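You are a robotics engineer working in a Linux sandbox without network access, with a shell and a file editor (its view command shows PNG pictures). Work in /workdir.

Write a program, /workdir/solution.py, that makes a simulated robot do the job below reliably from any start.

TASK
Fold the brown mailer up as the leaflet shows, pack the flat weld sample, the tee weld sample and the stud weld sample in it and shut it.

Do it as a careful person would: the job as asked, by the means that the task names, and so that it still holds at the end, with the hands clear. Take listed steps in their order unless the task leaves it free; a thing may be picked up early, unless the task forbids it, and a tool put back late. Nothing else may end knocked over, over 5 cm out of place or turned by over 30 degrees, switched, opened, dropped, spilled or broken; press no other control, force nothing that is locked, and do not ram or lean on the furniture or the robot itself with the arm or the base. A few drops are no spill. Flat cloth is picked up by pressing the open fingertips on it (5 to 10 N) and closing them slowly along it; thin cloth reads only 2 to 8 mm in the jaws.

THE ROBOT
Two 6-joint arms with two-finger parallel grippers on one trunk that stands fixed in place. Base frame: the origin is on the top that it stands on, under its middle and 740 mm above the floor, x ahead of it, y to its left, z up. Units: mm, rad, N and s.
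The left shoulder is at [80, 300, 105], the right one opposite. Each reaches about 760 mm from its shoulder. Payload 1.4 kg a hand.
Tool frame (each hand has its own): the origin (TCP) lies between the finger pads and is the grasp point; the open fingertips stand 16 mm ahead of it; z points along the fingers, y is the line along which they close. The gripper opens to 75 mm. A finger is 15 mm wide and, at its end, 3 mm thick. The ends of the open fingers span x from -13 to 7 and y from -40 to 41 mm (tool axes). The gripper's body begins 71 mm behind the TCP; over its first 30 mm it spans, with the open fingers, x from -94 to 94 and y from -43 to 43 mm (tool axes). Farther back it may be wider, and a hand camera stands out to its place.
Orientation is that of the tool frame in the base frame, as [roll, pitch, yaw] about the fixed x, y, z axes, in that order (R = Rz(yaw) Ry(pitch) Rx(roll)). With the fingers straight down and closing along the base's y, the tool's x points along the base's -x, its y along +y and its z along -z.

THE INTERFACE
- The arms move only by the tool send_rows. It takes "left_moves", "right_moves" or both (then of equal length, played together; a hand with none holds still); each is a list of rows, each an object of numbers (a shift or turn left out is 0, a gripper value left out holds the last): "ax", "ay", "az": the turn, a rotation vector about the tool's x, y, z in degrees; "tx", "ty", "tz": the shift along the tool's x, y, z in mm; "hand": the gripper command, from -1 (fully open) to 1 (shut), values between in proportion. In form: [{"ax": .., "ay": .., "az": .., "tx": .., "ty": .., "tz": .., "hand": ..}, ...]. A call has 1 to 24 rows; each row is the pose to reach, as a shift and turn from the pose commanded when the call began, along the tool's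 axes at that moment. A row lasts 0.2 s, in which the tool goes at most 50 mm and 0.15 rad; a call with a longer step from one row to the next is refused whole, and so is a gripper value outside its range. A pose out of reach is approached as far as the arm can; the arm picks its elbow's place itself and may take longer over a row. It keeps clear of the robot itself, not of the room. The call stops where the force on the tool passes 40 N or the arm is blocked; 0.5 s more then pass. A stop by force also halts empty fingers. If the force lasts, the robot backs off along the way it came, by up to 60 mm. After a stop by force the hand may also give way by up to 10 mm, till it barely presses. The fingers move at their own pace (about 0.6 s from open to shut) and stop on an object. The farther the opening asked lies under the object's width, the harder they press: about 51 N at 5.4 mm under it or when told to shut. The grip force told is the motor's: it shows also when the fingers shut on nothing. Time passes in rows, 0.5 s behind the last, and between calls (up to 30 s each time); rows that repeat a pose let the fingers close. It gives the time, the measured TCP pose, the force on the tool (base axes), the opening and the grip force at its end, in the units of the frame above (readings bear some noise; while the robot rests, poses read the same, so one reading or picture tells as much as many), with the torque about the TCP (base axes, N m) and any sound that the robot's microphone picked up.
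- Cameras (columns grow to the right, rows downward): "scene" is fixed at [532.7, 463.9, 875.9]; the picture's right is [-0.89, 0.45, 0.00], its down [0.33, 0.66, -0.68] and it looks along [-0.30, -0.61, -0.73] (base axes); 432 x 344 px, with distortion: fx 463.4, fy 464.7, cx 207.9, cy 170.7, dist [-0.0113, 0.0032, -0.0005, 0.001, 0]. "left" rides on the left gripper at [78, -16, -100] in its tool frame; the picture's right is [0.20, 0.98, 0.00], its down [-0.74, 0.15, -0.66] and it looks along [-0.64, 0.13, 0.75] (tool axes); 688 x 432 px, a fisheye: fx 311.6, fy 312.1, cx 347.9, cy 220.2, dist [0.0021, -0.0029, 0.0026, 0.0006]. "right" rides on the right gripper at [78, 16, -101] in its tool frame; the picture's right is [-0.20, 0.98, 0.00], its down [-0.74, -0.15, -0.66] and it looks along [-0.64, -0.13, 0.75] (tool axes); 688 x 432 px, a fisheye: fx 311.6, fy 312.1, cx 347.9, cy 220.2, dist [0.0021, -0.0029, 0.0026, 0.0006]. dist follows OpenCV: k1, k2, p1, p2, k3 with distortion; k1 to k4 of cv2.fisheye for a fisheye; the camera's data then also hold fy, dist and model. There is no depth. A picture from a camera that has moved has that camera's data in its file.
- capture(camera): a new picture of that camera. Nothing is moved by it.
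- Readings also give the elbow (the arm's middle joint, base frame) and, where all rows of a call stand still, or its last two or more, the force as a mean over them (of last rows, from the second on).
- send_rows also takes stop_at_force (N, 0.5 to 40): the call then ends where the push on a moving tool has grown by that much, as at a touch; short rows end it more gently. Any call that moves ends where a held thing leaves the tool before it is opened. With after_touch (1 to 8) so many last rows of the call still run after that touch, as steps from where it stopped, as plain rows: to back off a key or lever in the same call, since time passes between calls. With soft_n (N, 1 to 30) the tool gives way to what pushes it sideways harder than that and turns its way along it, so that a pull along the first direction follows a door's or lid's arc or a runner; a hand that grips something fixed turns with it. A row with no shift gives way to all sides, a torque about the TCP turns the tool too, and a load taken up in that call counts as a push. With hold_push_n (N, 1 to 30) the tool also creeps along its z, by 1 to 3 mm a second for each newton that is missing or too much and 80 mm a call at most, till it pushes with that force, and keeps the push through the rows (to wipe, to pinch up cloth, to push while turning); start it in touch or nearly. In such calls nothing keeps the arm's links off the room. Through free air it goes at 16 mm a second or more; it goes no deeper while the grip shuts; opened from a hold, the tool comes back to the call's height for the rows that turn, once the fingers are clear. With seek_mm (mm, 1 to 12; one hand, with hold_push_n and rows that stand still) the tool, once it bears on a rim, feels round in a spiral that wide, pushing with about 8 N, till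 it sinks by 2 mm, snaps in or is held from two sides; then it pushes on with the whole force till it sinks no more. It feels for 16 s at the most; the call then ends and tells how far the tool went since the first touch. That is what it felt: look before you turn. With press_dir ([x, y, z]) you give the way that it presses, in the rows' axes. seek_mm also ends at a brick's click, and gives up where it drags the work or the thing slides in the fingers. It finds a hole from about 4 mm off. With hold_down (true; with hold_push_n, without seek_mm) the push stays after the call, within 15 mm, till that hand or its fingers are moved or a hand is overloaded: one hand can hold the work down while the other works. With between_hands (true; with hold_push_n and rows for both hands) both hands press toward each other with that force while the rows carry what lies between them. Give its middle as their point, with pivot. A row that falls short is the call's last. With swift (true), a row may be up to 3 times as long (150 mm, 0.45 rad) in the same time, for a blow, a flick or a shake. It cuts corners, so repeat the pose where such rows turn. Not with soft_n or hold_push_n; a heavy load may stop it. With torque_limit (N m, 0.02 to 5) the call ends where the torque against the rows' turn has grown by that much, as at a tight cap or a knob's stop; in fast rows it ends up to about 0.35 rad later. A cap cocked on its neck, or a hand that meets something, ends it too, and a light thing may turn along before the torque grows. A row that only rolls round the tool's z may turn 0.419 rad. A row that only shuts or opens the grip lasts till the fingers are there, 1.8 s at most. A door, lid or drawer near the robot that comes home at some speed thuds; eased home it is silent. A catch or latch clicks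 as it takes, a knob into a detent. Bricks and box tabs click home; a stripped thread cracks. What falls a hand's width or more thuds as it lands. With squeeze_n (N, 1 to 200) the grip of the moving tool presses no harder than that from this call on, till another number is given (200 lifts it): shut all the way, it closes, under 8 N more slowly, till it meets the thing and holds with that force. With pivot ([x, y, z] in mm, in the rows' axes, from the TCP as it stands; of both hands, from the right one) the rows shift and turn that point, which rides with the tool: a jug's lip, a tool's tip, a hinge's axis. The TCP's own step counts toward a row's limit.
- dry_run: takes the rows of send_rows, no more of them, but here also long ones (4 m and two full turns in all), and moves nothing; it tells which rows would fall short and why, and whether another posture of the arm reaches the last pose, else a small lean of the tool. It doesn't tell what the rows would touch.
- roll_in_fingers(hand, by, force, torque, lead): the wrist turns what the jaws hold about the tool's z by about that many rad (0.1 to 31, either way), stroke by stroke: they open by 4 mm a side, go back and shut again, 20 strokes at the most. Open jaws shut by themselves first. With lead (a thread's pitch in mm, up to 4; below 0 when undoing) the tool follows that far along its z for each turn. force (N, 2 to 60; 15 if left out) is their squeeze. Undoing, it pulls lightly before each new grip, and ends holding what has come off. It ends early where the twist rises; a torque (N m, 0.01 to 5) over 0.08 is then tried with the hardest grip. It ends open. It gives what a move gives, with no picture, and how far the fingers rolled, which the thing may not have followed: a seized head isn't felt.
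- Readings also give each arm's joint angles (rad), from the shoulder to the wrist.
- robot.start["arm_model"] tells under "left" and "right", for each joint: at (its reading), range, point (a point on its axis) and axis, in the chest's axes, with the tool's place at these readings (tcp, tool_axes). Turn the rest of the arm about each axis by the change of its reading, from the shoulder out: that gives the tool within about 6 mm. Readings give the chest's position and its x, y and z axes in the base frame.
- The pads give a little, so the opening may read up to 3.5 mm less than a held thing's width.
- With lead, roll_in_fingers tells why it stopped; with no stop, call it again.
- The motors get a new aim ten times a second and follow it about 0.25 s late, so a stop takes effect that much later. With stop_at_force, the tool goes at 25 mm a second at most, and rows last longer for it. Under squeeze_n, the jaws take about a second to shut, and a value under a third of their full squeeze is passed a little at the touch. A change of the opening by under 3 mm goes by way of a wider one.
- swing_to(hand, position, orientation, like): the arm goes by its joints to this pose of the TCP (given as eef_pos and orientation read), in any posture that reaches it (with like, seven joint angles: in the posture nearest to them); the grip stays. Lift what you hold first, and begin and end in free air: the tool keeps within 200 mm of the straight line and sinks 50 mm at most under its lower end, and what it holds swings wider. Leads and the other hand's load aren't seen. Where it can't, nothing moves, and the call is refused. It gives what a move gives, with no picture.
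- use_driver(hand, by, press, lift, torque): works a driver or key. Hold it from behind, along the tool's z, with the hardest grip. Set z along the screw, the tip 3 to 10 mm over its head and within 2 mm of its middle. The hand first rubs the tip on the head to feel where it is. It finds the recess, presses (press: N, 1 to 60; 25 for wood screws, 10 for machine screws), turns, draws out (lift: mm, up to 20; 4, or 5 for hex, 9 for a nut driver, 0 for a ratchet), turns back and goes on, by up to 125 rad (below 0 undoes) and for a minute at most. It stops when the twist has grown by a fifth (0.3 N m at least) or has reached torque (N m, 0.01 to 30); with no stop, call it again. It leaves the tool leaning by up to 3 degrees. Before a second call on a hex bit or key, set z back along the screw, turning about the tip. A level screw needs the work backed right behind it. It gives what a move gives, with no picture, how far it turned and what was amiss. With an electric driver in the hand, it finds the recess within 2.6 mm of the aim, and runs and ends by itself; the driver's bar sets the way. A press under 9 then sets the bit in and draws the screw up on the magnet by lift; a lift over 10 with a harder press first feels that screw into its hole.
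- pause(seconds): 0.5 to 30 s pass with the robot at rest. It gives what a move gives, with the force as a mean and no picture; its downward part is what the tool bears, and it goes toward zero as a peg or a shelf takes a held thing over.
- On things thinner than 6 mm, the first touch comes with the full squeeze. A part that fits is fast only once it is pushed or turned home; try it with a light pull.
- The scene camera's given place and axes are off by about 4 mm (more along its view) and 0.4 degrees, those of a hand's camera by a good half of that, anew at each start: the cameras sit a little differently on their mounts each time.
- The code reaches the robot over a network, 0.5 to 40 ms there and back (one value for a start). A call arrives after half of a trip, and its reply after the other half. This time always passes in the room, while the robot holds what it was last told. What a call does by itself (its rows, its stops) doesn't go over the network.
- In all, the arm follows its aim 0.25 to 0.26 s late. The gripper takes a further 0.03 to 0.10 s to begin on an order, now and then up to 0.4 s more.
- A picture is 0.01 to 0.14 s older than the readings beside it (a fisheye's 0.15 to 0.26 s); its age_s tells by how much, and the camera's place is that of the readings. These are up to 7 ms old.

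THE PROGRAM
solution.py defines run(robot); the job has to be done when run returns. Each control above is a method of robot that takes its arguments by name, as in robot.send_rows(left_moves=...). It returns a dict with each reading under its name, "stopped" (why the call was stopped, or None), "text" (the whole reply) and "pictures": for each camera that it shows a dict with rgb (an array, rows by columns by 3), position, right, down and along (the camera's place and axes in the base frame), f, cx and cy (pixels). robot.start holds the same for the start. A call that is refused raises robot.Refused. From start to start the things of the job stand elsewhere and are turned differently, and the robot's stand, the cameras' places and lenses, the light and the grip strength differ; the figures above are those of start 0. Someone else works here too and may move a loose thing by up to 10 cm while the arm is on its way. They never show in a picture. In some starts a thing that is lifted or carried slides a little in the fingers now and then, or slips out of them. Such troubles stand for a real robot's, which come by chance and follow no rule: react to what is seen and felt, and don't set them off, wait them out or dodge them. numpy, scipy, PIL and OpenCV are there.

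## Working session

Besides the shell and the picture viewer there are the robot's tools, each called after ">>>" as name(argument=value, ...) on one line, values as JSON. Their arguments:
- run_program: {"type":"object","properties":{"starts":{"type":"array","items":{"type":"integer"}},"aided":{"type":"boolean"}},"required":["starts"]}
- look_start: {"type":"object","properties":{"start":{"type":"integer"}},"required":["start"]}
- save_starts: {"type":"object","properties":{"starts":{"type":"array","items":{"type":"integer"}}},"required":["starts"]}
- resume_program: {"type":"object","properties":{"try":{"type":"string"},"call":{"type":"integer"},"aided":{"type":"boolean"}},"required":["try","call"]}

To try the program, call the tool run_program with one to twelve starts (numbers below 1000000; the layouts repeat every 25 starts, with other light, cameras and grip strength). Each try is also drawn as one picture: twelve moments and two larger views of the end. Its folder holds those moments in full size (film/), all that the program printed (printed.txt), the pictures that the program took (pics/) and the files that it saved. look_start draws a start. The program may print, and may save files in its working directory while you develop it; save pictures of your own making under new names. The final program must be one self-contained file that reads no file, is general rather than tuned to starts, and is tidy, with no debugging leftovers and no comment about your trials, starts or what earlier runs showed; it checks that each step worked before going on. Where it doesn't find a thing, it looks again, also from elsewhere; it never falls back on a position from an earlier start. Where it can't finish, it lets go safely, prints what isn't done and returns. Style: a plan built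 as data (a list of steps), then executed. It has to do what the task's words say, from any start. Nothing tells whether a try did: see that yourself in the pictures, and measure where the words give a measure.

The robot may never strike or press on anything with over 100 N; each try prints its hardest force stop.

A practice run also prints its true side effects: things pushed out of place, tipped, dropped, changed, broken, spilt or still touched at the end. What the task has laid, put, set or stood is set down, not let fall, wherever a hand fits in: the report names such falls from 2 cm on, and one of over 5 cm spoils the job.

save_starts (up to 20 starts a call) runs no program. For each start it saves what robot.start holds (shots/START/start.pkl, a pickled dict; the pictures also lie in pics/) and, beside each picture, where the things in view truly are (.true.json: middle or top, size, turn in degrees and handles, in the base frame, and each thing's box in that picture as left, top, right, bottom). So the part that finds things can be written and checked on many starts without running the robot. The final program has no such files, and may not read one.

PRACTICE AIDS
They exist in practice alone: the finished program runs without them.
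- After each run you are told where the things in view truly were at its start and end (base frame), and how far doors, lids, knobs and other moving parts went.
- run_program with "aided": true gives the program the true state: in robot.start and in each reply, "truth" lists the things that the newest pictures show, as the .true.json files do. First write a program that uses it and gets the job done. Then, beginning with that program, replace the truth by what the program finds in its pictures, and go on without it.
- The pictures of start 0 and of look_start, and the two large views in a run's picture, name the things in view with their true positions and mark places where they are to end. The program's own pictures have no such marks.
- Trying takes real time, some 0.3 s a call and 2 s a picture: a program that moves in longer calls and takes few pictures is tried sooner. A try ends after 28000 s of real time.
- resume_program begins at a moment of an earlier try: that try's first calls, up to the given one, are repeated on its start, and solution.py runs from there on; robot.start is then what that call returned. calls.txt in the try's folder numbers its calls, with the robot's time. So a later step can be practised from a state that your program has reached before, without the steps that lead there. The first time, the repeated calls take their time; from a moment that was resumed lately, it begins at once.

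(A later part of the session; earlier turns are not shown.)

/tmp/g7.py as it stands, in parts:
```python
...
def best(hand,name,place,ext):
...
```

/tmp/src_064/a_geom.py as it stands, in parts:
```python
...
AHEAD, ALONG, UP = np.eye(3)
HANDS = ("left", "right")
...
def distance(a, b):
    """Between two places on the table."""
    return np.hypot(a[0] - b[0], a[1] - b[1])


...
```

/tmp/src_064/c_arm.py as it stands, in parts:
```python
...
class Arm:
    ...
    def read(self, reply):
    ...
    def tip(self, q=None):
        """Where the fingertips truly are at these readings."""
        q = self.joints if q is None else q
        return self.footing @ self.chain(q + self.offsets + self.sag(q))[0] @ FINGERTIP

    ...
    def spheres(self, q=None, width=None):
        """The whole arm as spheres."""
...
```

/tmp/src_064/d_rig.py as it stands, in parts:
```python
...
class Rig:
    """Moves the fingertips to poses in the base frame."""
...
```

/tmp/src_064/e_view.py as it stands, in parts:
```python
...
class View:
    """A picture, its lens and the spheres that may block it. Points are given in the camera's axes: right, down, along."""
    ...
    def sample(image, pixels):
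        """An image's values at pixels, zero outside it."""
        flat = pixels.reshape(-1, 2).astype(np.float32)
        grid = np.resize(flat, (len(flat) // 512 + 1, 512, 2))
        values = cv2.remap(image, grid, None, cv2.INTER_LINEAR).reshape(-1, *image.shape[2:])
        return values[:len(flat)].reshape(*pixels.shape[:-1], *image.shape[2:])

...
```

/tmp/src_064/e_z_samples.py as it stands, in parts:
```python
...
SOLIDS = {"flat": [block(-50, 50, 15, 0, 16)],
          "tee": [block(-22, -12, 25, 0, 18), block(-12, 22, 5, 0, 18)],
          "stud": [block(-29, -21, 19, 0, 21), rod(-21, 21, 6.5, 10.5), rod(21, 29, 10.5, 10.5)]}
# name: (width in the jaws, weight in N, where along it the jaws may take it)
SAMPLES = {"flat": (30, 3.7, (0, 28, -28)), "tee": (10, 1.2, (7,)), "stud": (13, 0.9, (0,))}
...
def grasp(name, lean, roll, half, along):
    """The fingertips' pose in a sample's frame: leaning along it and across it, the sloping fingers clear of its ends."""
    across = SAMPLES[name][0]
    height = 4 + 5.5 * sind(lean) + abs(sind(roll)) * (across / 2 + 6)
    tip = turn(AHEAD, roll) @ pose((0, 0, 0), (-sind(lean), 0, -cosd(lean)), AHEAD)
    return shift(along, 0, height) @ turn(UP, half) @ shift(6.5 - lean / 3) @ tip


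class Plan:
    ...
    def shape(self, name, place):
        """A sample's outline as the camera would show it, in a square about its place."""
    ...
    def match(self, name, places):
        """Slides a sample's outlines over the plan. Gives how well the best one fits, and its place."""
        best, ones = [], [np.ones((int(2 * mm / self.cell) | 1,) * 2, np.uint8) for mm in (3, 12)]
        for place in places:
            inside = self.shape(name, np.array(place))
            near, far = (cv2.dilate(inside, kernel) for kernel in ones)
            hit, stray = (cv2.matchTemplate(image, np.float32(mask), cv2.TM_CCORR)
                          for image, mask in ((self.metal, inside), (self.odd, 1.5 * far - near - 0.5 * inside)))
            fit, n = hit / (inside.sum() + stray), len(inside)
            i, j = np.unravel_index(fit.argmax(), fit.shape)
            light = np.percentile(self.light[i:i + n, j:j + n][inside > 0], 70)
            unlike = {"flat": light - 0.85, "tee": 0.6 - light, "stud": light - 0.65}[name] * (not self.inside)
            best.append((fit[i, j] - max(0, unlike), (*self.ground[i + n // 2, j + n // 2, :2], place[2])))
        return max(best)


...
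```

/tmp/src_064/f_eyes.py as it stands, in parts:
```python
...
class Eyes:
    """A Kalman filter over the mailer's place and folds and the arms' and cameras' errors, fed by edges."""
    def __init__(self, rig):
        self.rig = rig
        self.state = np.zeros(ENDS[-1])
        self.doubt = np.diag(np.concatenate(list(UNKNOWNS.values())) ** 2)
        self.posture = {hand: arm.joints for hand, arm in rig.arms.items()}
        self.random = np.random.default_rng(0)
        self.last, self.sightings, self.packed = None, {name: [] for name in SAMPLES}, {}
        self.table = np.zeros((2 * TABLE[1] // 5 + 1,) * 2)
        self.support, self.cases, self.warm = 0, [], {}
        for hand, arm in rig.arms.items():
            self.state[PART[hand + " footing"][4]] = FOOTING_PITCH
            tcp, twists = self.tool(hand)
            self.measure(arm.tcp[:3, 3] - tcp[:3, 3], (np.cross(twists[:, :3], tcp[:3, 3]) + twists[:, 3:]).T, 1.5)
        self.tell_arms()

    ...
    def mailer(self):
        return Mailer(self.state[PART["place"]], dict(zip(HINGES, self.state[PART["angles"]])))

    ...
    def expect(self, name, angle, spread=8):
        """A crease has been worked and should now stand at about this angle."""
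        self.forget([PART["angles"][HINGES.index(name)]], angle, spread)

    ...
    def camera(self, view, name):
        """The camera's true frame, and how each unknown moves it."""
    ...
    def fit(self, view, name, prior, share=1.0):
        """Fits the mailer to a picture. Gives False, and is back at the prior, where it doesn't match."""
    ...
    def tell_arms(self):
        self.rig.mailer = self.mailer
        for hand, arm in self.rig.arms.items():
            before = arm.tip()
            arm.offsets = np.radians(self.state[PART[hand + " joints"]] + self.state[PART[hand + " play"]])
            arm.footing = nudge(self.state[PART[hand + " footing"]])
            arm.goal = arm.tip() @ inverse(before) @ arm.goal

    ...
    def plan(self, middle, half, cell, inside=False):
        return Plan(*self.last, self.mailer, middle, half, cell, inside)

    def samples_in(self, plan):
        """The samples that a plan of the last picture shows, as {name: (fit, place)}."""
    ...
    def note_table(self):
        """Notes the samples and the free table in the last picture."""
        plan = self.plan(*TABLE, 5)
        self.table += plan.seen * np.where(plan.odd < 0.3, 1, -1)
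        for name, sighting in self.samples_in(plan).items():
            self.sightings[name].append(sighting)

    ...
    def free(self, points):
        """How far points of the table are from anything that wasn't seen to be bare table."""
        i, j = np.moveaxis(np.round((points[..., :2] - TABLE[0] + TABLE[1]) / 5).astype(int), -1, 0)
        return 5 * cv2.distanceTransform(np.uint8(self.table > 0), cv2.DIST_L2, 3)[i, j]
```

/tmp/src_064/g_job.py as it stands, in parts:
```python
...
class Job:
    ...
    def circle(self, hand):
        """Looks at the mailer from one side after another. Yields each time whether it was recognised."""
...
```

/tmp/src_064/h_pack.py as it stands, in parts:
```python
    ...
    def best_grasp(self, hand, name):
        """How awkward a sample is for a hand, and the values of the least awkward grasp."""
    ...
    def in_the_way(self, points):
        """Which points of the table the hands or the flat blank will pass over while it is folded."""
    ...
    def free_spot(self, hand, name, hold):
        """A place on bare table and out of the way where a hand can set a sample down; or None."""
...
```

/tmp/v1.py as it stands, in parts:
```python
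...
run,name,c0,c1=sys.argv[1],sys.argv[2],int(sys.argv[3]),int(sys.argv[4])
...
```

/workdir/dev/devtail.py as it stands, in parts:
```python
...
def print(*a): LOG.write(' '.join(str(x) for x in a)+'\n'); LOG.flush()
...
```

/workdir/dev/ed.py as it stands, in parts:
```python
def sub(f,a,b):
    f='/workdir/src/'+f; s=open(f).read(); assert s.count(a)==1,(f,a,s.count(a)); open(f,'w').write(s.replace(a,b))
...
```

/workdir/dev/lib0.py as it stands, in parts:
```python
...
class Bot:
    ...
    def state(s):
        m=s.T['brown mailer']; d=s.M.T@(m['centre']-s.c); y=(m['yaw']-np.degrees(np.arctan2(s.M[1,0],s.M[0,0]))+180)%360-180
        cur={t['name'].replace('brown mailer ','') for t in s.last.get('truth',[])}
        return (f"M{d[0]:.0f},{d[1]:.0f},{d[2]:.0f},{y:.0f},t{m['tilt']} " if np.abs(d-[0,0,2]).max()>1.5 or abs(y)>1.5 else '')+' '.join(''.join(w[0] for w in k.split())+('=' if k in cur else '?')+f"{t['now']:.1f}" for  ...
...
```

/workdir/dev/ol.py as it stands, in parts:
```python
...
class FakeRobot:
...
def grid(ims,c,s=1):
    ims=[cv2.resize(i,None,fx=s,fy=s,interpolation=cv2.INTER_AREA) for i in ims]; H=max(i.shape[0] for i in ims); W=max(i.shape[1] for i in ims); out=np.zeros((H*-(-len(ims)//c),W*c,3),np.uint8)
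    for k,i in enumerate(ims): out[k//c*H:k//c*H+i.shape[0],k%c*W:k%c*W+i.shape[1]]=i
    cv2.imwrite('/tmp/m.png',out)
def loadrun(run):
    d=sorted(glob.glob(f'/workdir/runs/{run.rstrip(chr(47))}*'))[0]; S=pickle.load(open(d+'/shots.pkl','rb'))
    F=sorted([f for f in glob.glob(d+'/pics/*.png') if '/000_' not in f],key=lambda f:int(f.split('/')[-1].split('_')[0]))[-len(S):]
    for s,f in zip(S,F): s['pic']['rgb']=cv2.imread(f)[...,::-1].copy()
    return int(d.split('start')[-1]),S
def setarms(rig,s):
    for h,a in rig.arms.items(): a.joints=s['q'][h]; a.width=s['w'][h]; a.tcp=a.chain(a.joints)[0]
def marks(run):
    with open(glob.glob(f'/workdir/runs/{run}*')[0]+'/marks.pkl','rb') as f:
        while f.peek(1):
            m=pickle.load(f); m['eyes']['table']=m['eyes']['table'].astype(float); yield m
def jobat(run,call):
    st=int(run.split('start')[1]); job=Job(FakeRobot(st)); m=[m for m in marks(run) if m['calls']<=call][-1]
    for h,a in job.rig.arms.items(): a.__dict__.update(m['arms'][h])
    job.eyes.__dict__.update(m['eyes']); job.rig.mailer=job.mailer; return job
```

View /tmp/m.png

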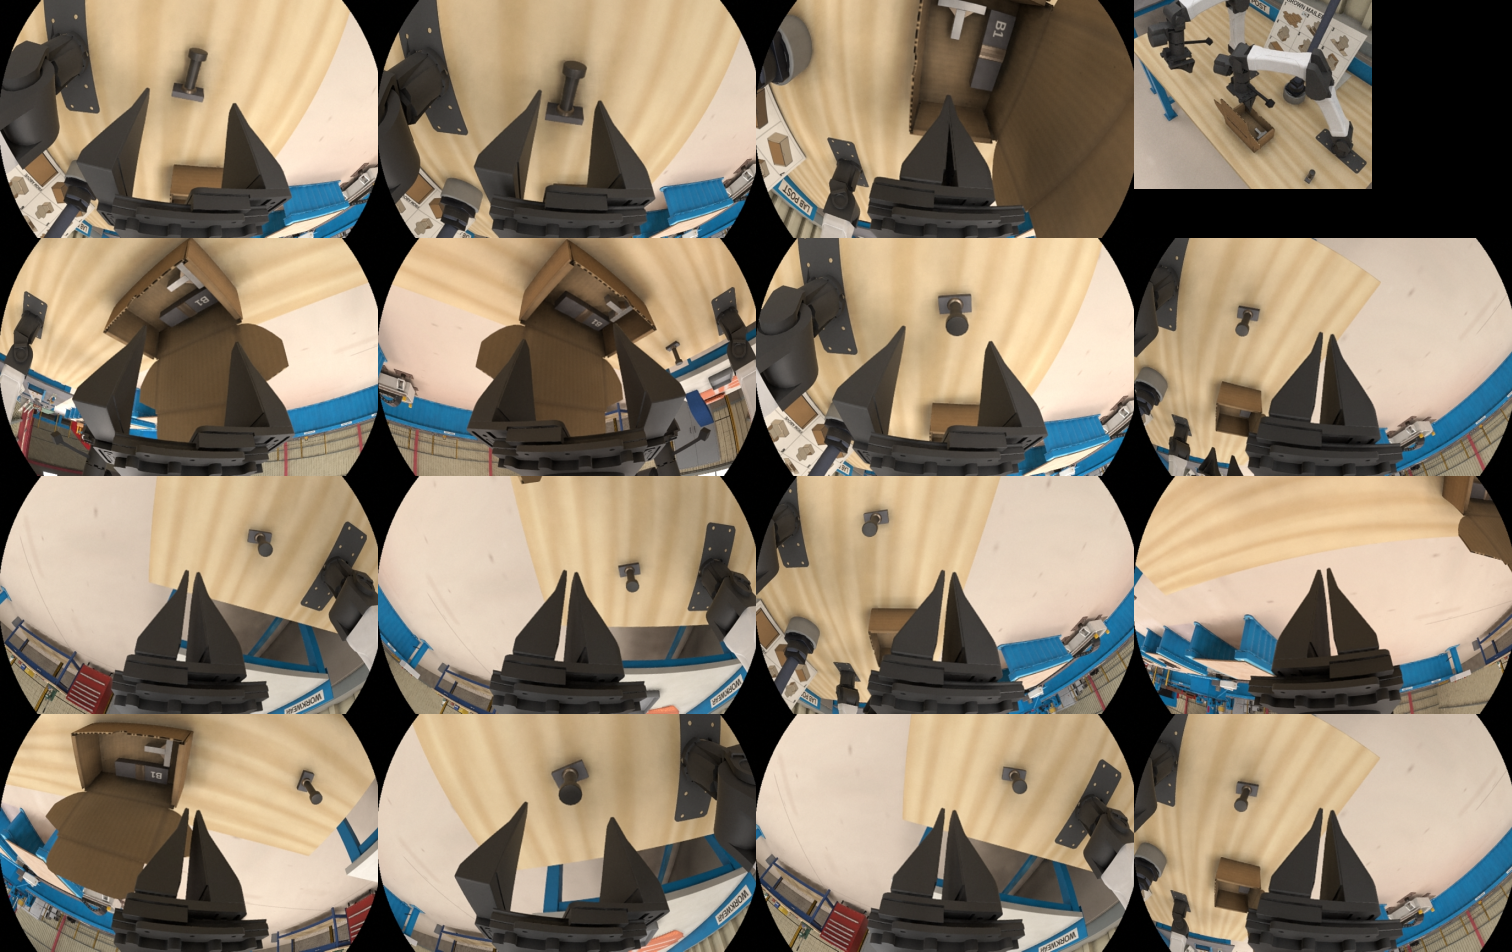

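```bash
cd /workdir; dev/L 064 2 24 286 170 | grep -E "stud|tee|flat|Try|^==" | grep -v samples | sed 's/ e .* w/ w/' | cut -c1-110 | awk 'NR%2==1 || /Try|==/' | head -50;  dev/L 064 2 93 284 170 | grep samples | cut -c1-100 | head -70 | awk 'NR%3==0'; python3 - <<'E'
exec(open('/workdir/dev/ol.py').read())
ims=[]
for call in (93,170,245,284):
    job=jobat('064_start2',call); t=job.eyes.table
    im=np.zeros(t.shape+(3,),np.uint8); im[t>0]=(200,200,200); im[t<0]=(0,0,160)
    g=np.stack(np.meshgrid(np.arange(t.shape[0])*5+300-720,np.arange(t.shape[1])*5-720,[0],indexing='ij'),-1)[:,:,0].astype(float)
    w=job.in_the_way(g); im[w]=im[w]//2+np.array((80,40,0),np.uint8)
    for n in SAMPLES:
        p=job.eyes.sample(n)
        if p is not None: cv2.circle(im,(int((p[1]+720)/5),int((p[0]+420)/5)),3,(0,255,0),-1)
    ims.append(im[50:190][::-1,::-1].copy())
grid(ims,2,2.5)
E
```

```text
== 24 2 aim the left hand t=40
29 wait flat:265,164,9/3/t0
55 r 226,-170,35 w29.8/56 flat:267,165,34/2/t8 
57 r -311,63,48 w29.8/57 flat:219,-409,46/53/t2 
60 r -311,63,14 w29.8/56 flat:220,-413,13/54/t1 
== 63 3 clear the flat sample away t=107
83 r 280,-152,34 w9.6/57 tee:228,217,33/-180/t1 
86 r -373,167,48 w9.6/56 tee:141,-512,49/-69/t2 
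89 r -373,167,16 w9.6/57 tee:138,-509,18/-70/t1 
== 93 4 clear the tee sample away t=148
Trying to clear the stud sample away: there is no free place for the stud sample.
== 170 recovered t=273
Trying to clear the stud sample away: there is no free place for the stud sample.
== 245 recovered t=400
275 l 205,19,34 w12.2/57 stud:87,83,39/50/t1 
277 l 349,-221,48 w12.2/57 stud:263,304,54/91/t1 
280 l 349,-221,16 w12.2/56 stud:256,301,24/90/t1 
284 l 383,-233,83 w21.1/0 stud:261,302,11/89/t0 
== 284 5 clear the stud sample away t=452
105 samples stud 0.72 d-3,-1,1
117 samples flat 0.65 d-11,-15,-1 tee 0.78 d-2,-4,1
127 samples stud 0.86 d-1,-1,-3
139 samples flat 0.79 d1,-3,1
148 samples 
160 samples stud 0.73 d-1,2,0 tee 0.49 d-452,694,-16 flat 0.56 d-444,634,86
181 samples stud 0.72 d-2,0,1
192 samples flat 0.65 d-11,-14,-1 tee 0.77 d-2,-3,1
202 samples stud 0.87 d-1,-1,-3
214 samples flat 0.80 d0,-4,1
223 samples 
235 samples stud 0.77 d-1,2,0 tee 0.47 d-452,694,-16 flat 0.57 d-443,630,86
257 samples stud 0.73 d-3,-1,1
270 samples stud 0.77 d-2,-2,-1 flat 0.54 d-158,475,-15
```

View /tmp/m.png

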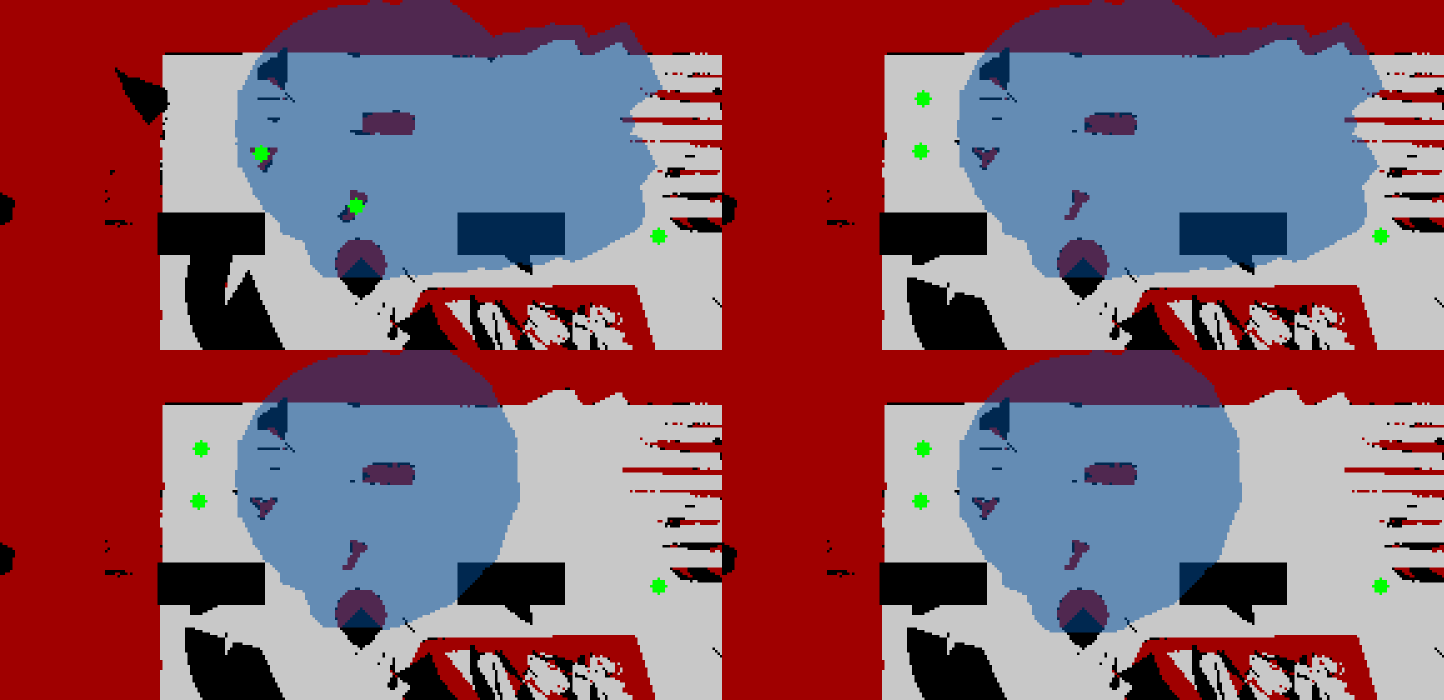

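```bash
cd /workdir; sed -i "s#with open(glob.glob(f'/workdir/runs/{run}\*')\[0\]#with open(sorted(glob.glob(f'/workdir/runs/{run}*'))[0]#" dev/ol.py; cat > /tmp/fs.py <<'E'
exec(open('/workdir/dev/ol.py').read())
ims=[]
for call in (93,170,245,284):
    job=jobat('064_start2',call); t=job.eyes.table
    im=np.zeros(t.shape+(3,),np.uint8); im[t>0]=(200,200,200); im[t<0]=(0,0,160)
    g=np.stack(np.meshgrid(np.arange(t.shape[0])*5+300-720,np.arange(t.shape[1])*5-720,[0],indexing='ij'),-1)[:,:,0].astype(float)
    w=job.in_the_way(g); im[w]=im[w]//2+np.array((80,40,0),np.uint8)
    for n in SAMPLES:
        p=job.eyes.sample(n)
        if p is not None: cv2.circle(im,(int((p[1]+720)/5),int((p[0]+420)/5)),3,(0,255,0),-1)
    ims.append(im[50:190][::-1,::-1].copy())
    if job.eyes.sample('stud') is not None:
      for h in HANDS:
        c,v=job.best_grasp(h,'stud'); print(call,h,round(c),v,v and job.free_spot(h,'stud',grasp('stud',v[0],0,*v[2:])))
grid(ims,2,2.5)
E
python3 /tmp/fs.py
```

```text
93 left 30 (25, 0, 0, 0) None
93 right 107 (0, -28, 180, 0) None
170 left 30 (25, 0, 0, 0) None
170 right 111 (0, -28, 180, 0) (np.float64(256.1502209543945), np.float64(-533.4435551512884), np.float64(-50.0))
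245 left 30 (25, 0, 0, 0) None
245 right 111 (0, -28, 180, 0) (np.float64(256.1502209543945), np.float64(-533.4435551512884), np.float64(-50.0))
284 left -1 (0, 0, 180, 0) (np.float64(260.1), np.float64(300.2), np.float64(270.0))
284 right 74 (38, 8, 180, 0) (np.float64(256.1502209543945), np.float64(-533.4435551512884), np.float64(-50.0))
```

View /tmp/m.png

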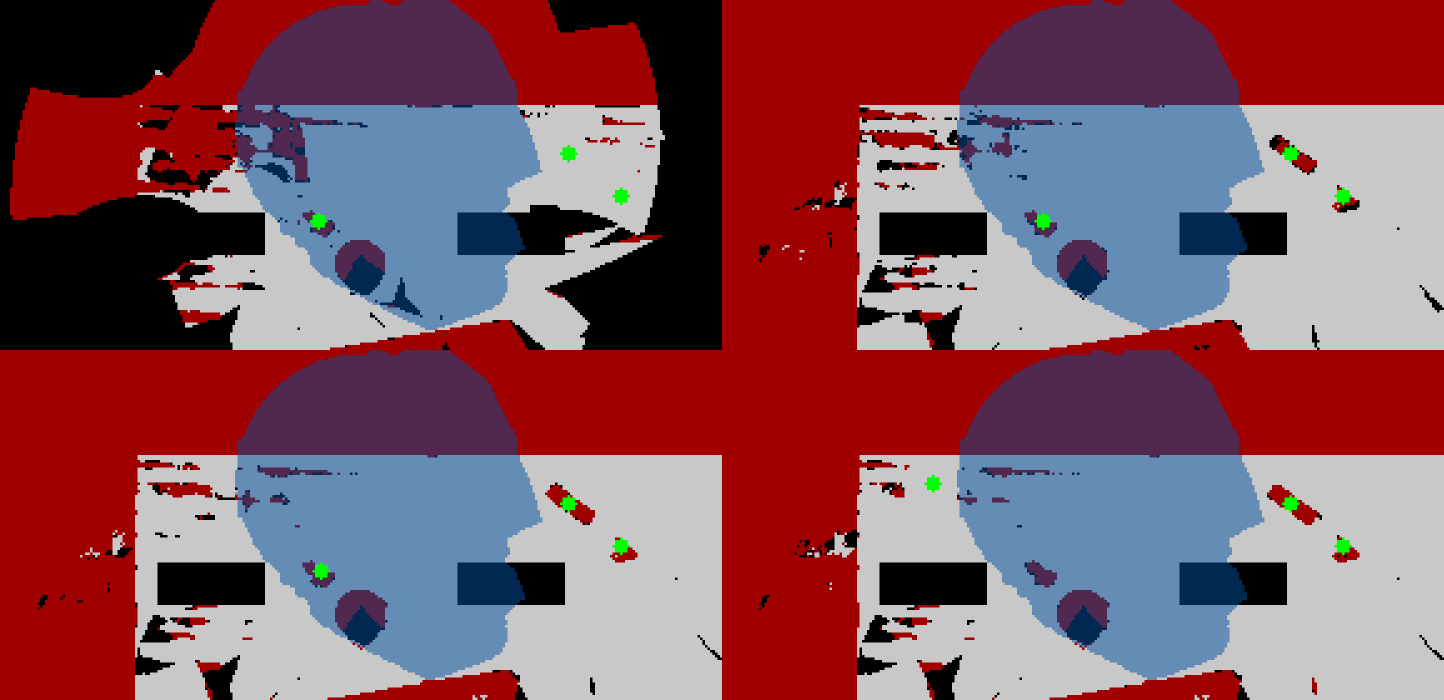

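```bash
cd /workdir; python3 - <<'E'
exec(open('dev/ed.py').read())
sub('f_eyes.py','''        return 5 * cv2.distanceTransform(np.uint8(self.table > 0), cv2.DIST_L2, 3)[i, j]''','''        bare = cv2.morphologyEx(np.uint8(self.table > 0), cv2.MORPH_CLOSE, np.ones((5, 5), np.uint8))
        return 5 * cv2.distanceTransform(bare, cv2.DIST_L2, 3)[i, j]''')
sub('e_z_samples.py','''# name: (width in''','''ON_END = {name: name + " on end" for name in ("tee", "stud")}
for lying, standing in ON_END.items():
    SOLIDS[standing] = [(solid - solid_middle)[:, ::-1] for solid in SOLIDS[lying]
                        for solid_middle in [(SOLIDS[lying][0][0, 0], 0, SOLIDS[lying][0][:, 2].mean())]]
# name: (width in''')
sub('e_z_samples.py','''            unlike = {"flat": light - 0.85, "tee": 0.6 - light, "stud": light - 0.65}[name] * (not self.inside)
            best.append((fit[i, j] - max(0, unlike),''','''            unlike = {"flat": light - 0.85, "tee": 0.6 - light, "stud": light - 0.65}[name.split()[0]] * (not self.inside)
            best.append((fit[i, j] - max(0, unlike),''')
E
python3 /tmp/fs.py; cat /tmp/v1.py; cat > /tmp/st.py <<'E'
exec(open('/workdir/dev/ol.py').read())
for run in sys.argv[1:]:
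    st,S=loadrun(run); M=list(marks(run)); out=[]
    for s in S:
        if s['cam']=='scene': continue
        T=s['things'] if isinstance(s['things'],dict) else None
        job=jobat(run,s['call']) if False else None
        break
    print({k:(type(v),) for k,v in s.items()}, s['things'], s['seen'], type(s['prior']))
    break
E
python3 /tmp/st.py 064_start9 | cut -c1-1500
```

```text
93 left 30 (25, 0, 0, 0) None
93 right 107 (0, -28, 180, 0) (np.float64(256.1502209543945), np.float64(-533.4435551512884), np.float64(220.0))
170 left 30 (25, 0, 0, 0) None
170 right 111 (0, -28, 180, 0) (np.float64(256.1502209543945), np.float64(-533.4435551512884), np.float64(220.0))
245 left 30 (25, 0, 0, 0) (np.float64(199.3558475291286), np.float64(397.7079941796778), np.float64(305.0))
245 right 111 (0, -28, 180, 0) (np.float64(256.1502209543945), np.float64(-533.4435551512884), np.float64(220.0))
284 left -1 (0, 0, 180, 0) (np.float64(254.95617421287974), np.float64(391.06292627425034), np.float64(25.0))
284 right 74 (38, 8, 180, 0) (np.float64(256.1502209543945), np.float64(-533.4435551512884), np.float64(220.0))
exec(open('/workdir/dev/ol.py').read())
import sys
run,name,c0,c1=sys.argv[1],sys.argv[2],int(sys.argv[3]),int(sys.argv[4])
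st,S=loadrun(run); rig=Rig(FakeRobot(st)); eyes=Eyes(rig); W={}; ims=[]
P=[s['things'][name+' weld sample']['centre'] for s in S if s['call']<=c1 and name+' weld sample' in s['things']][-1]; print(P)
for s in S:
    eyes.state,eyes.doubt=map(np.copy,s['prior']); cam=s['cam']
    if eyes.mailer.angles['front']<5: W[cam]=max(View(s['pic']).warm,W.get(cam,0))
    if not c0<=s['call']<=c1: continue
    setarms(rig,s); eyes.tell_arms(); v=View(s['pic'],rig.spheres()); v.warm=np.clip(v.warm,W[cam]-0.03,W[cam]); eyes.last=v,eyes.camera(v,cam)[0]
    q=apply(inverse(eyes.last[1]),P); px=v.pixels(q)
    if q[2]<0 or not(0<px[0]<v.rgb.shape[1] and 0<px[1]<v.rgb.shape[0]): continue
    p=eyes.plan(P,100,1)
    g=lambda a:cv2.resize(cv2.cvtColor(np.uint8(255*np.clip(a,0,1)),cv2.COLOR_GRAY2BGR),(200,200))
    rgb=cv2.resize(np.uint8(v.sample(v.rgb,v.pixels(apply(inverse(eyes.last[1]),p.ground))))[...,::-1],(200,200))
    im=np.ascontiguousarray(s['pic']['rgb'][...,::-1]); cv2.circle(im,tuple(int(a) for a in px),30,(0,0,255),2); cv2.putText(im,'%d %s'%(s['call'],cam),(10,40),0,1.3,(0,255,255),3)
    ims.append(np.hstack([cv2.resize(im,(318,200)),rgb,g(p.metal*.6+.4*p.seen)]))
    print(s['call'],cam,px,'eye',eyes.last[1][:3,3])
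grid(ims[:12],2)
{'call': (<class 'int'>,), 'cam': (<class 'str'>,), 'pic': (<class 'dict'>,), 'q': (<class 'dict'>,), 'w': (<class 'dict'>,), 'truth': (<class 'tuple'>,), 'seen': (<class 'set'>,), 'things': (<class 'dict'>,), 'prior': (<class 'tuple'>,), 'cases': (<class 'list'>,), 'warm': (<class 'numpy.float32'>,), 'post': (<class 'tuple'>,)} {'brown mailer': {'name': 'brown mailer', 'centre': [243.0, -164.0, 2.0], 'size': [176.0, 103.0, 3.0], 'yaw': -3.0, 'tilt': 0, 'foot_top_z': [0.0, 3.0]}, 'flat weld sample': {'name': 'flat weld sample', 'centre': [37.0, 149.0, 9.0], 'size': [100.0, 30.0, 18.0], 'yaw': -155.0, 'tilt': 0, 'foot_top_z': [0.0, 18.0]}, 'inside': {'name': 'brown mailer inside', 'top': [243.0, -160.0, 3.0], 'size': [132.0, 76.0], 'yaw': -3.0}, 'tee weld sample': {'name': 'tee weld sample', 'centre': [329.0, 241.0, 9.0], 'size': [50.0, 44.0, 18.0], 'yaw': 5.0, 'tilt': 0, 'foot_top_z': [0.0, 18.0]}, 'stud weld sample': {'name': 'stud weld sample', 'centre': [361.0, 51.0, 11.0], 'size': [58.0, 38.0, 21.0], 'yaw': 167.0, 'tilt': 0, 'foot_top_z': [0.0, 21.0]}, 'right front ear': {'name': 'brown mailer right front ear', 'centre': [347.0, -249.0, 2.0], 'handles': [[364.0, -246.0, 2.0]], 'moves': 'turns', 'axis': [-0.05, -1.0, 0.0], 'pivot': [324.0, -250.0, 2.0], 'now': -0.0, 'shut_open': [90.0, 0.0]}, 'right wall top': {'name': 'brown mailer right wall top', 'centre': [396.0, -171.0, 2.0], 'moves': 'turns', 'axis': [-0.05, -1.0, 0.0], 'pivot': [392.0, -170.0, 2.0], 'now': -0.0, 'sh
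```

```bash
cd /workdir; python3 - <<'E'
exec(open('dev/ed.py').read())
sub('f_eyes.py','''        bare = cv2.morphologyEx(np.uint8(self.table > 0), cv2.MORPH_CLOSE, np.ones((5, 5), np.uint8))
''','''        glare = np.ones((np.clip(self.noted - 3, 5, 17) | 1,) * 2, np.uint8)
        bare = cv2.morphologyEx(np.uint8(self.table > 0), cv2.MORPH_CLOSE, glare)
''')
sub('f_eyes.py','''        """How far points of the table are from anything that wasn't seen to be bare table."""''','''        """How far points are from all that isn't bare table. The longer the search, the wider a patch passes as glare."""''')
sub('f_eyes.py','''        self.support, self.cases, self.warm = 0, [], {}''','''        self.support, self.noted, self.cases, self.warm = 0, 0, [], {}''')
sub('f_eyes.py','''        self.table += plan.seen * np.where(plan.odd < 0.3, 1, -1)
''','''        self.table += plan.seen * np.where(plan.odd < 0.3, 1, -1)
        self.noted += 1
''')
E
sed -i 's/job=jobat(.064_start2.,call); t=/job=jobat("064_start2",call); job.eyes.noted=int(sys.argv[1]); t=/' /tmp/fs.py; python3 /tmp/fs.py 12 | grep left; python3 /tmp/fs.py 20 | grep left
cat > /tmp/st.py <<'E'
exec(open('/workdir/dev/ol.py').read())
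for run in sys.argv[1:]:
  st,S=loadrun(run); rig=Rig(FakeRobot(st)); eyes=Eyes(rig); W={}; out={'stud':[],'tee':[]}
  for s in S:
    eyes.state,eyes.doubt=map(np.copy,s['prior']); cam=s['cam']
    if cam=='scene': continue
    setarms(rig,s); eyes.tell_arms(); v=None
    for name in ('stud','tee'):
        T=s['things'].get(name+' weld sample')
        if not T: continue
        P=T['centre']; tip=rig.arms[cam].tip()
        if distance(tip[:2,3],P)>45 or tip[2,3]>110 or rig.arms[cam].width<35 or distance(P,eyes.mailer.place)<80: continue
        v=View(s['pic'],rig.spheres()); v.warm=s['warm']; eyes.last=v,eyes.camera(v,cam)[0]
        f,pl=eyes.samples_in(eyes.plan(P,220,5)).get(name,(0,None))
        c=pl if pl is not None else P
        g,pu=eyes.plan(c,130,2).match(ON_END[name],[(c[0],c[1],a) for a in range(0,180,15)])
        out[name].append('%.2f/%.2f'%(f,g)+(' UP d%d,%d,%d'%(pu[0]-P[0],pu[1]-P[1],pu[2]-T['yaw']) if T['tilt']>45 else '')+('!' if g>f else ''))
  print(run,out)
E
python3 /tmp/st.py 064_start9 064_start2 064_start3 064_start24 064_start23 064_start19 064_start7 064_start13
```

```text
93 left 30 (25, 0, 0, 0) None
170 left 30 (25, 0, 0, 0) (np.float64(241.36155740732997), np.float64(384.72365234813986), np.float64(115.0))
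245 left 30 (25, 0, 0, 0) (np.float64(220.31469970012117), np.float64(392.7), np.float64(120.0))
284 left -1 (0, 0, 180, 0) (np.float64(254.95617421287974), np.float64(391.06292627425034), np.float64(25.0))
93 left 30 (25, 0, 0, 0) None
170 left 30 (25, 0, 0, 0) (np.float64(241.36155740732997), np.float64(384.72365234813986), np.float64(115.0))
245 left 30 (25, 0, 0, 0) (np.float64(220.31469970012117), np.float64(392.7), np.float64(120.0))
284 left -1 (0, 0, 180, 0) (np.float64(254.95617421287974), np.float64(391.06292627425034), np.float64(25.0))
064_start9 {'stud': ['0.87/0.57', '0.61/0.48', '0.89/0.57', '0.82/0.53', '0.89/0.64', '0.68/0.55', '0.00/0.83 UP d0,0,-10!', '0.00/0.84 UP d0,0,5!', '0.00/0.85 UP d-2,-2,-10!', '0.00/0.83 UP d0,0,5!', '0.00/0.85 UP d-2,0,-10!', '0.00/0.83 UP d0,0,5!', '0.00/0.85 UP d-2,0,-10!', '0.00/0.83 UP d0,0,5!', '0.00/0.84 UP d-2,0,-10!'], 'tee': ['0.76/0.54', '0.00/0.51!', '0.76/0.55', '0.77/0.60', '0.66/0.53']}
064_start2 {'stud': ['0.78/0.44', '0.00/0.49!', '0.77/0.42', '0.89/0.53', '0.86/0.45'], 'tee': ['0.61/0.43', '0.00/0.49!', '0.59/0.43', '0.82/0.61', '0.75/0.56']}
064_start3 {'stud': ['0.86/0.31', '0.79/0.25', '0.85/0.59', '0.79/0.50'], 'tee': ['0.61/0.49', '0.00/0.42!', '0.63/0.50', '0.76/0.49', '0.00/0.42!', '0.77/0.52']}
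064_start24 {'stud': ['0.88/0.66', '0.77/0.40', '0.89/0.56', '0.82/0.47'], 'tee': ['0.76/0.52', '0.49/0.43', '0.75/0.52', '0.71/0.50', '0.50/0.44', '0.73/0.50', '0.80/0.54', '0.46/0.49!', '0.80/0.54']}
064_start23 {'stud': ['0.88/0.56', '0.66/0.51', '0.89/0.67', '0.69/0.55', '0.90/0.66', '0.67/0.53'], 'tee': ['0.77/0.60', '0.66/0.56', '0.72/0.58', '0.00/0.45!', '0.71/0.56']}
064_start19 {'stud': ['0.91/0.59', '0.86/0.48'], 'tee': ['0.77/0.55', '0.00/0.46!', '0.74/0.56']}
064_start7 {'stud': ['0.87/0.62', '0.86/0.43'], 'tee': ['0.75/0.63', '0.72/0.58']}
064_start13 {'stud': ['0.78/0.72', '0.61/0.62!', '0.90/0.59', '0.82/0.54'], 'tee': ['0.78/0.56', '0.00/0.42!', '0.78/0.57', '0.79/0.58', '0.00/0.49!', '0.80/0.58']}
```

```bash
cd /workdir; cat > /tmp/pc.py <<'E'
exec(open('/workdir/dev/ol.py').read())
for run in sys.argv[1:]:
  st,S=loadrun(run); rig=Rig(FakeRobot(st)); eyes=Eyes(rig)
  for s in S:
    eyes.state,eyes.doubt=map(np.copy,s['prior']); cam=s['cam']
    side=[d for d in '+-' if abs(eyes.mailer.angles['top'+d]-50)<1e-6 and abs(eyes.mailer.angles['outer'+d]-52)<1e-6]
    if cam=='scene' or not side or s['call']>640 and st==15: continue
    d=side[0]; setarms(rig,s); eyes.tell_arms(); v=View(s['pic'],rig.spheres()); v.warm=s['warm']; out=[]
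    for case in ({},{'outer':(56,7),'top':(4,3),'inner':(32,4.1)}):
        eyes.state,eyes.doubt=map(np.copy,s['prior'])
        for k,val in case.items(): eyes.expect(k+d,*val)
        ok=eyes.fit(v,cam,eyes.state.copy()); a=eyes.mailer.angles
        out.append('%d s%d o%d t%d i%d'%(ok,eyes.support,a['outer'+d],a['top'+d],a['inner'+d]))
    print(run,s['call'],d,out)
E
python3 /tmp/pc.py 064_start15 064_start2 064_start3 064_start7 064_start9 064_start13 064_start16 064_start19 064_start20 064_start21 064_start23 064_start24 | head -32
```

```text
064_start15 458 - ['1 s25 o53 t50 i36', '1 s93 o64 t3 i31']
064_start15 598 - ['0 s-211 o52 t50 i66', '0 s-324 o56 t4 i32']
064_start15 601 - ['0 s-203 o52 t50 i66', '0 s-229 o56 t4 i32']
064_start2 681 - ['1 s47 o49 t50 i45', '0 s-26 o56 t4 i32']
064_start2 777 + ['1 s93 o50 t51 i40', '0 s-1 o56 t4 i32']
064_start3 500 - ['1 s66 o50 t50 i45', '0 s-39 o56 t4 i32']
064_start3 605 + ['1 s109 o49 t50 i44', '0 s4 o56 t4 i32']
064_start7 442 - ['1 s66 o51 t50 i46', '0 s-32 o56 t4 i32']
064_start7 542 + ['1 s87 o50 t50 i43', '0 s-21 o56 t4 i32']
064_start9 562 - ['1 s88 o49 t51 i44', '0 s8 o56 t4 i32']
064_start9 657 + ['1 s94 o50 t52 i43', '0 s-11 o56 t4 i32']
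064_start13 496 - ['1 s73 o49 t51 i45', '0 s-10 o56 t4 i32']
064_start13 588 + ['1 s96 o50 t49 i44', '0 s9 o56 t4 i32']
064_start16 516 - ['1 s91 o49 t50 i38', '0 s1 o56 t4 i32']
064_start16 606 + ['1 s93 o49 t48 i35', '0 s4 o56 t4 i32']
064_start19 451 - ['1 s93 o49 t51 i33', '0 s8 o56 t4 i32']
064_start19 540 + ['1 s83 o49 t50 i32', '0 s6 o56 t4 i32']
064_start20 443 - ['1 s86 o49 t50 i37', '0 s8 o56 t4 i32']
064_start20 534 + ['1 s98 o51 t50 i42', '0 s2 o56 t4 i32']
064_start21 477 - ['1 s76 o49 t51 i43', '0 s-9 o56 t4 i32']
064_start21 568 + ['1 s115 o49 t48 i40', '0 s14 o56 t4 i32']
064_start23 503 - ['1 s76 o50 t52 i41', '0 s-8 o56 t4 i32']
064_start23 591 + ['1 s59 o51 t51 i43', '0 s-12 o56 t4 i32']
064_start24 499 - ['1 s97 o49 t50 i33', '0 s8 o56 t4 i32']
064_start24 592 + ['1 s117 o50 t48 i38', '0 s20 o56 t4 i32']
```

```bash
cd /workdir; for r in 063 064; do for d in runs/${r}_start*; do echo -n "$d: "; awk '/13 fold the second front ear/{f=1} /14 fold the back/{f=0} f' $d/log.txt | sed 's/  */ /g' | grep -E "back=(8|9)[0-9]" | head -1 | cut -c1-100 | sed 's/ w[0-9./]* / /'| tr '\n' '|';  awk '/13 fold the second front ear/{f=1} /-- .*roll_in/{f=0} f' $d/log.txt | sed 's/  */ /g'| grep -E "^[0-9]+ r (8|9)[0-9],3[0-9],3[0-9] " | sed -n 2p | cut -c1-70 | sed 's/ w[0-9./]* / /' | tr '\n' '|'; awk '/13 fold the second front ear/{f=1} /-- .*roll_in/{f=0} f' $d/log.txt | grep -oE " t[0-9]+z[0-9]+" | uniq | head -5| tr -d '\n'; echo; done; done | sed 's/runs.//; s/M[-0-9,]* //'
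```

```text
063_start10: 534 r 86,31,32 e -4,-4,0 F 3,-2,10 back=89 |535 r 92,31,32 e -4,-5,-1 F 4,-2,17 be+=80 |
063_start11: 518 r 86,34,32 e -2,-7,0 F 2,-6,20 front=88 back=88 |519 r 92,34,32 e -3,-8,-3 F 4,-5,23 be+=78 | t5z5 t4z5 t4z6 t4z5
063_start13: 532 r 83,32,32 e 0,-4,0 F 2,-4,14 back=89 |533 r 88,31,32 e 0,-4,-1 F 3,-5,23 be+=80 |
063_start14: 407 r 86,29,32 e -2,-4,0 F 3,-1,12 back=90 |
063_start18: 480 r 85,27,32 e -1,-3,-1 F 4,-1,12 back=90 |
063_start2: 596 r 87,40,32 e 0,-14,1 F 1,-4,16 t2z4 front=88 back=87 be+=85 | t2z4 t4z5 t3z4 t4z5
063_start24: 548 r 83,24,32 e 0,-6,0 F 4,3,0 back=88 |
063_start3: 
063_start4: 430 r 88,39,32 e -3,-10,1 F 2,-5,19 back=87 |
063_start6: 388 r 85,29,32 e 0,-3,1 F 4,-2,13 back=89 | t3z4 t2z3
063_start8: 497 r 85,25,32 e 0,-2,1 F 3,-2,12 back=90 | t3z4
063_start9: 465 r 87,30,32 e -1,-4,-1 F 3,-4,14 back=90 be+=88 |466 r 93,31,32 e -1,-4,-2 F 4,-6,23 be+=79 |
064_start13: 460 r 83,34,33 e 1,-6,-3 F 3,-1,11 back=87 |461 r 89,35,33 e 0,-7,-4 F 3,-6,20 be+=80 |
064_start15: 423 r 84,34,33 e 4,-10,0 F 3,-3,13 t2z4 front=88 back=86 be+=86 |424 r 90,36,33 e 3,-10,-2 F 1,-6,22 be+=76 | t2z4 t1z4 t2z4
064_start16: 482 r 83,29,33 e 1,-4,0 F 4,-4,14 back=87 |
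064_start19: 415 r 88,35,33 e -2,-6,-1 F 1,-3,15 back=87 |416 r 93,37,33 e -3,-7,-2 F 3,-7,22 be+=80 |
064_start2: 648 r 86,40,33 e 1,-13,-1 F 2,-5,17 t2z4 front=88 back=85 be+=85 | t2z4 t4z5 t3z4 t4z5
064_start20: 406 r 83,28,33 e 2,-2,0 F 2,-4,16 front=88 back=87 |
064_start21: 444 r 84,31,33 e 0,-3,0 F 3,-3,14 back=87 |445 r 89,32,33 e 0,-4,-2 F 5,-8,22 be+=79 |
064_start23: 470 r 83,30,33 e 0,-3,0 F 2,-2,13 back=87 |471 r 90,31,33 e 0,-3,-1 F 4,-7,22 be+=79 |
064_start24: 465 r 85,29,33 e -1,-2,0 F 4,0,8 back=88 |
064_start3: 465 r 83,33,33 e 1,-6,0 F 2,-3,16 back=88 be+=88 |466 r 89,35,33 e 1,-6,-3 F 4,-7,24 be+=78 |
064_start7: 408 r 86,36,33 e -2,-8,-1 F 2,-4,16 back=86 be+=88 |409 r 92,37,33 e -2,-8,-2 F 4,-7,21 be+=79 | t5z6 t4z5
064_start9: 526 r 86,30,33 e 0,-2,0 F 2,-3,14 back=88 |527 r 92,31,33 e 0,-3,-1 F 3,-6,21 be+=79 |
```

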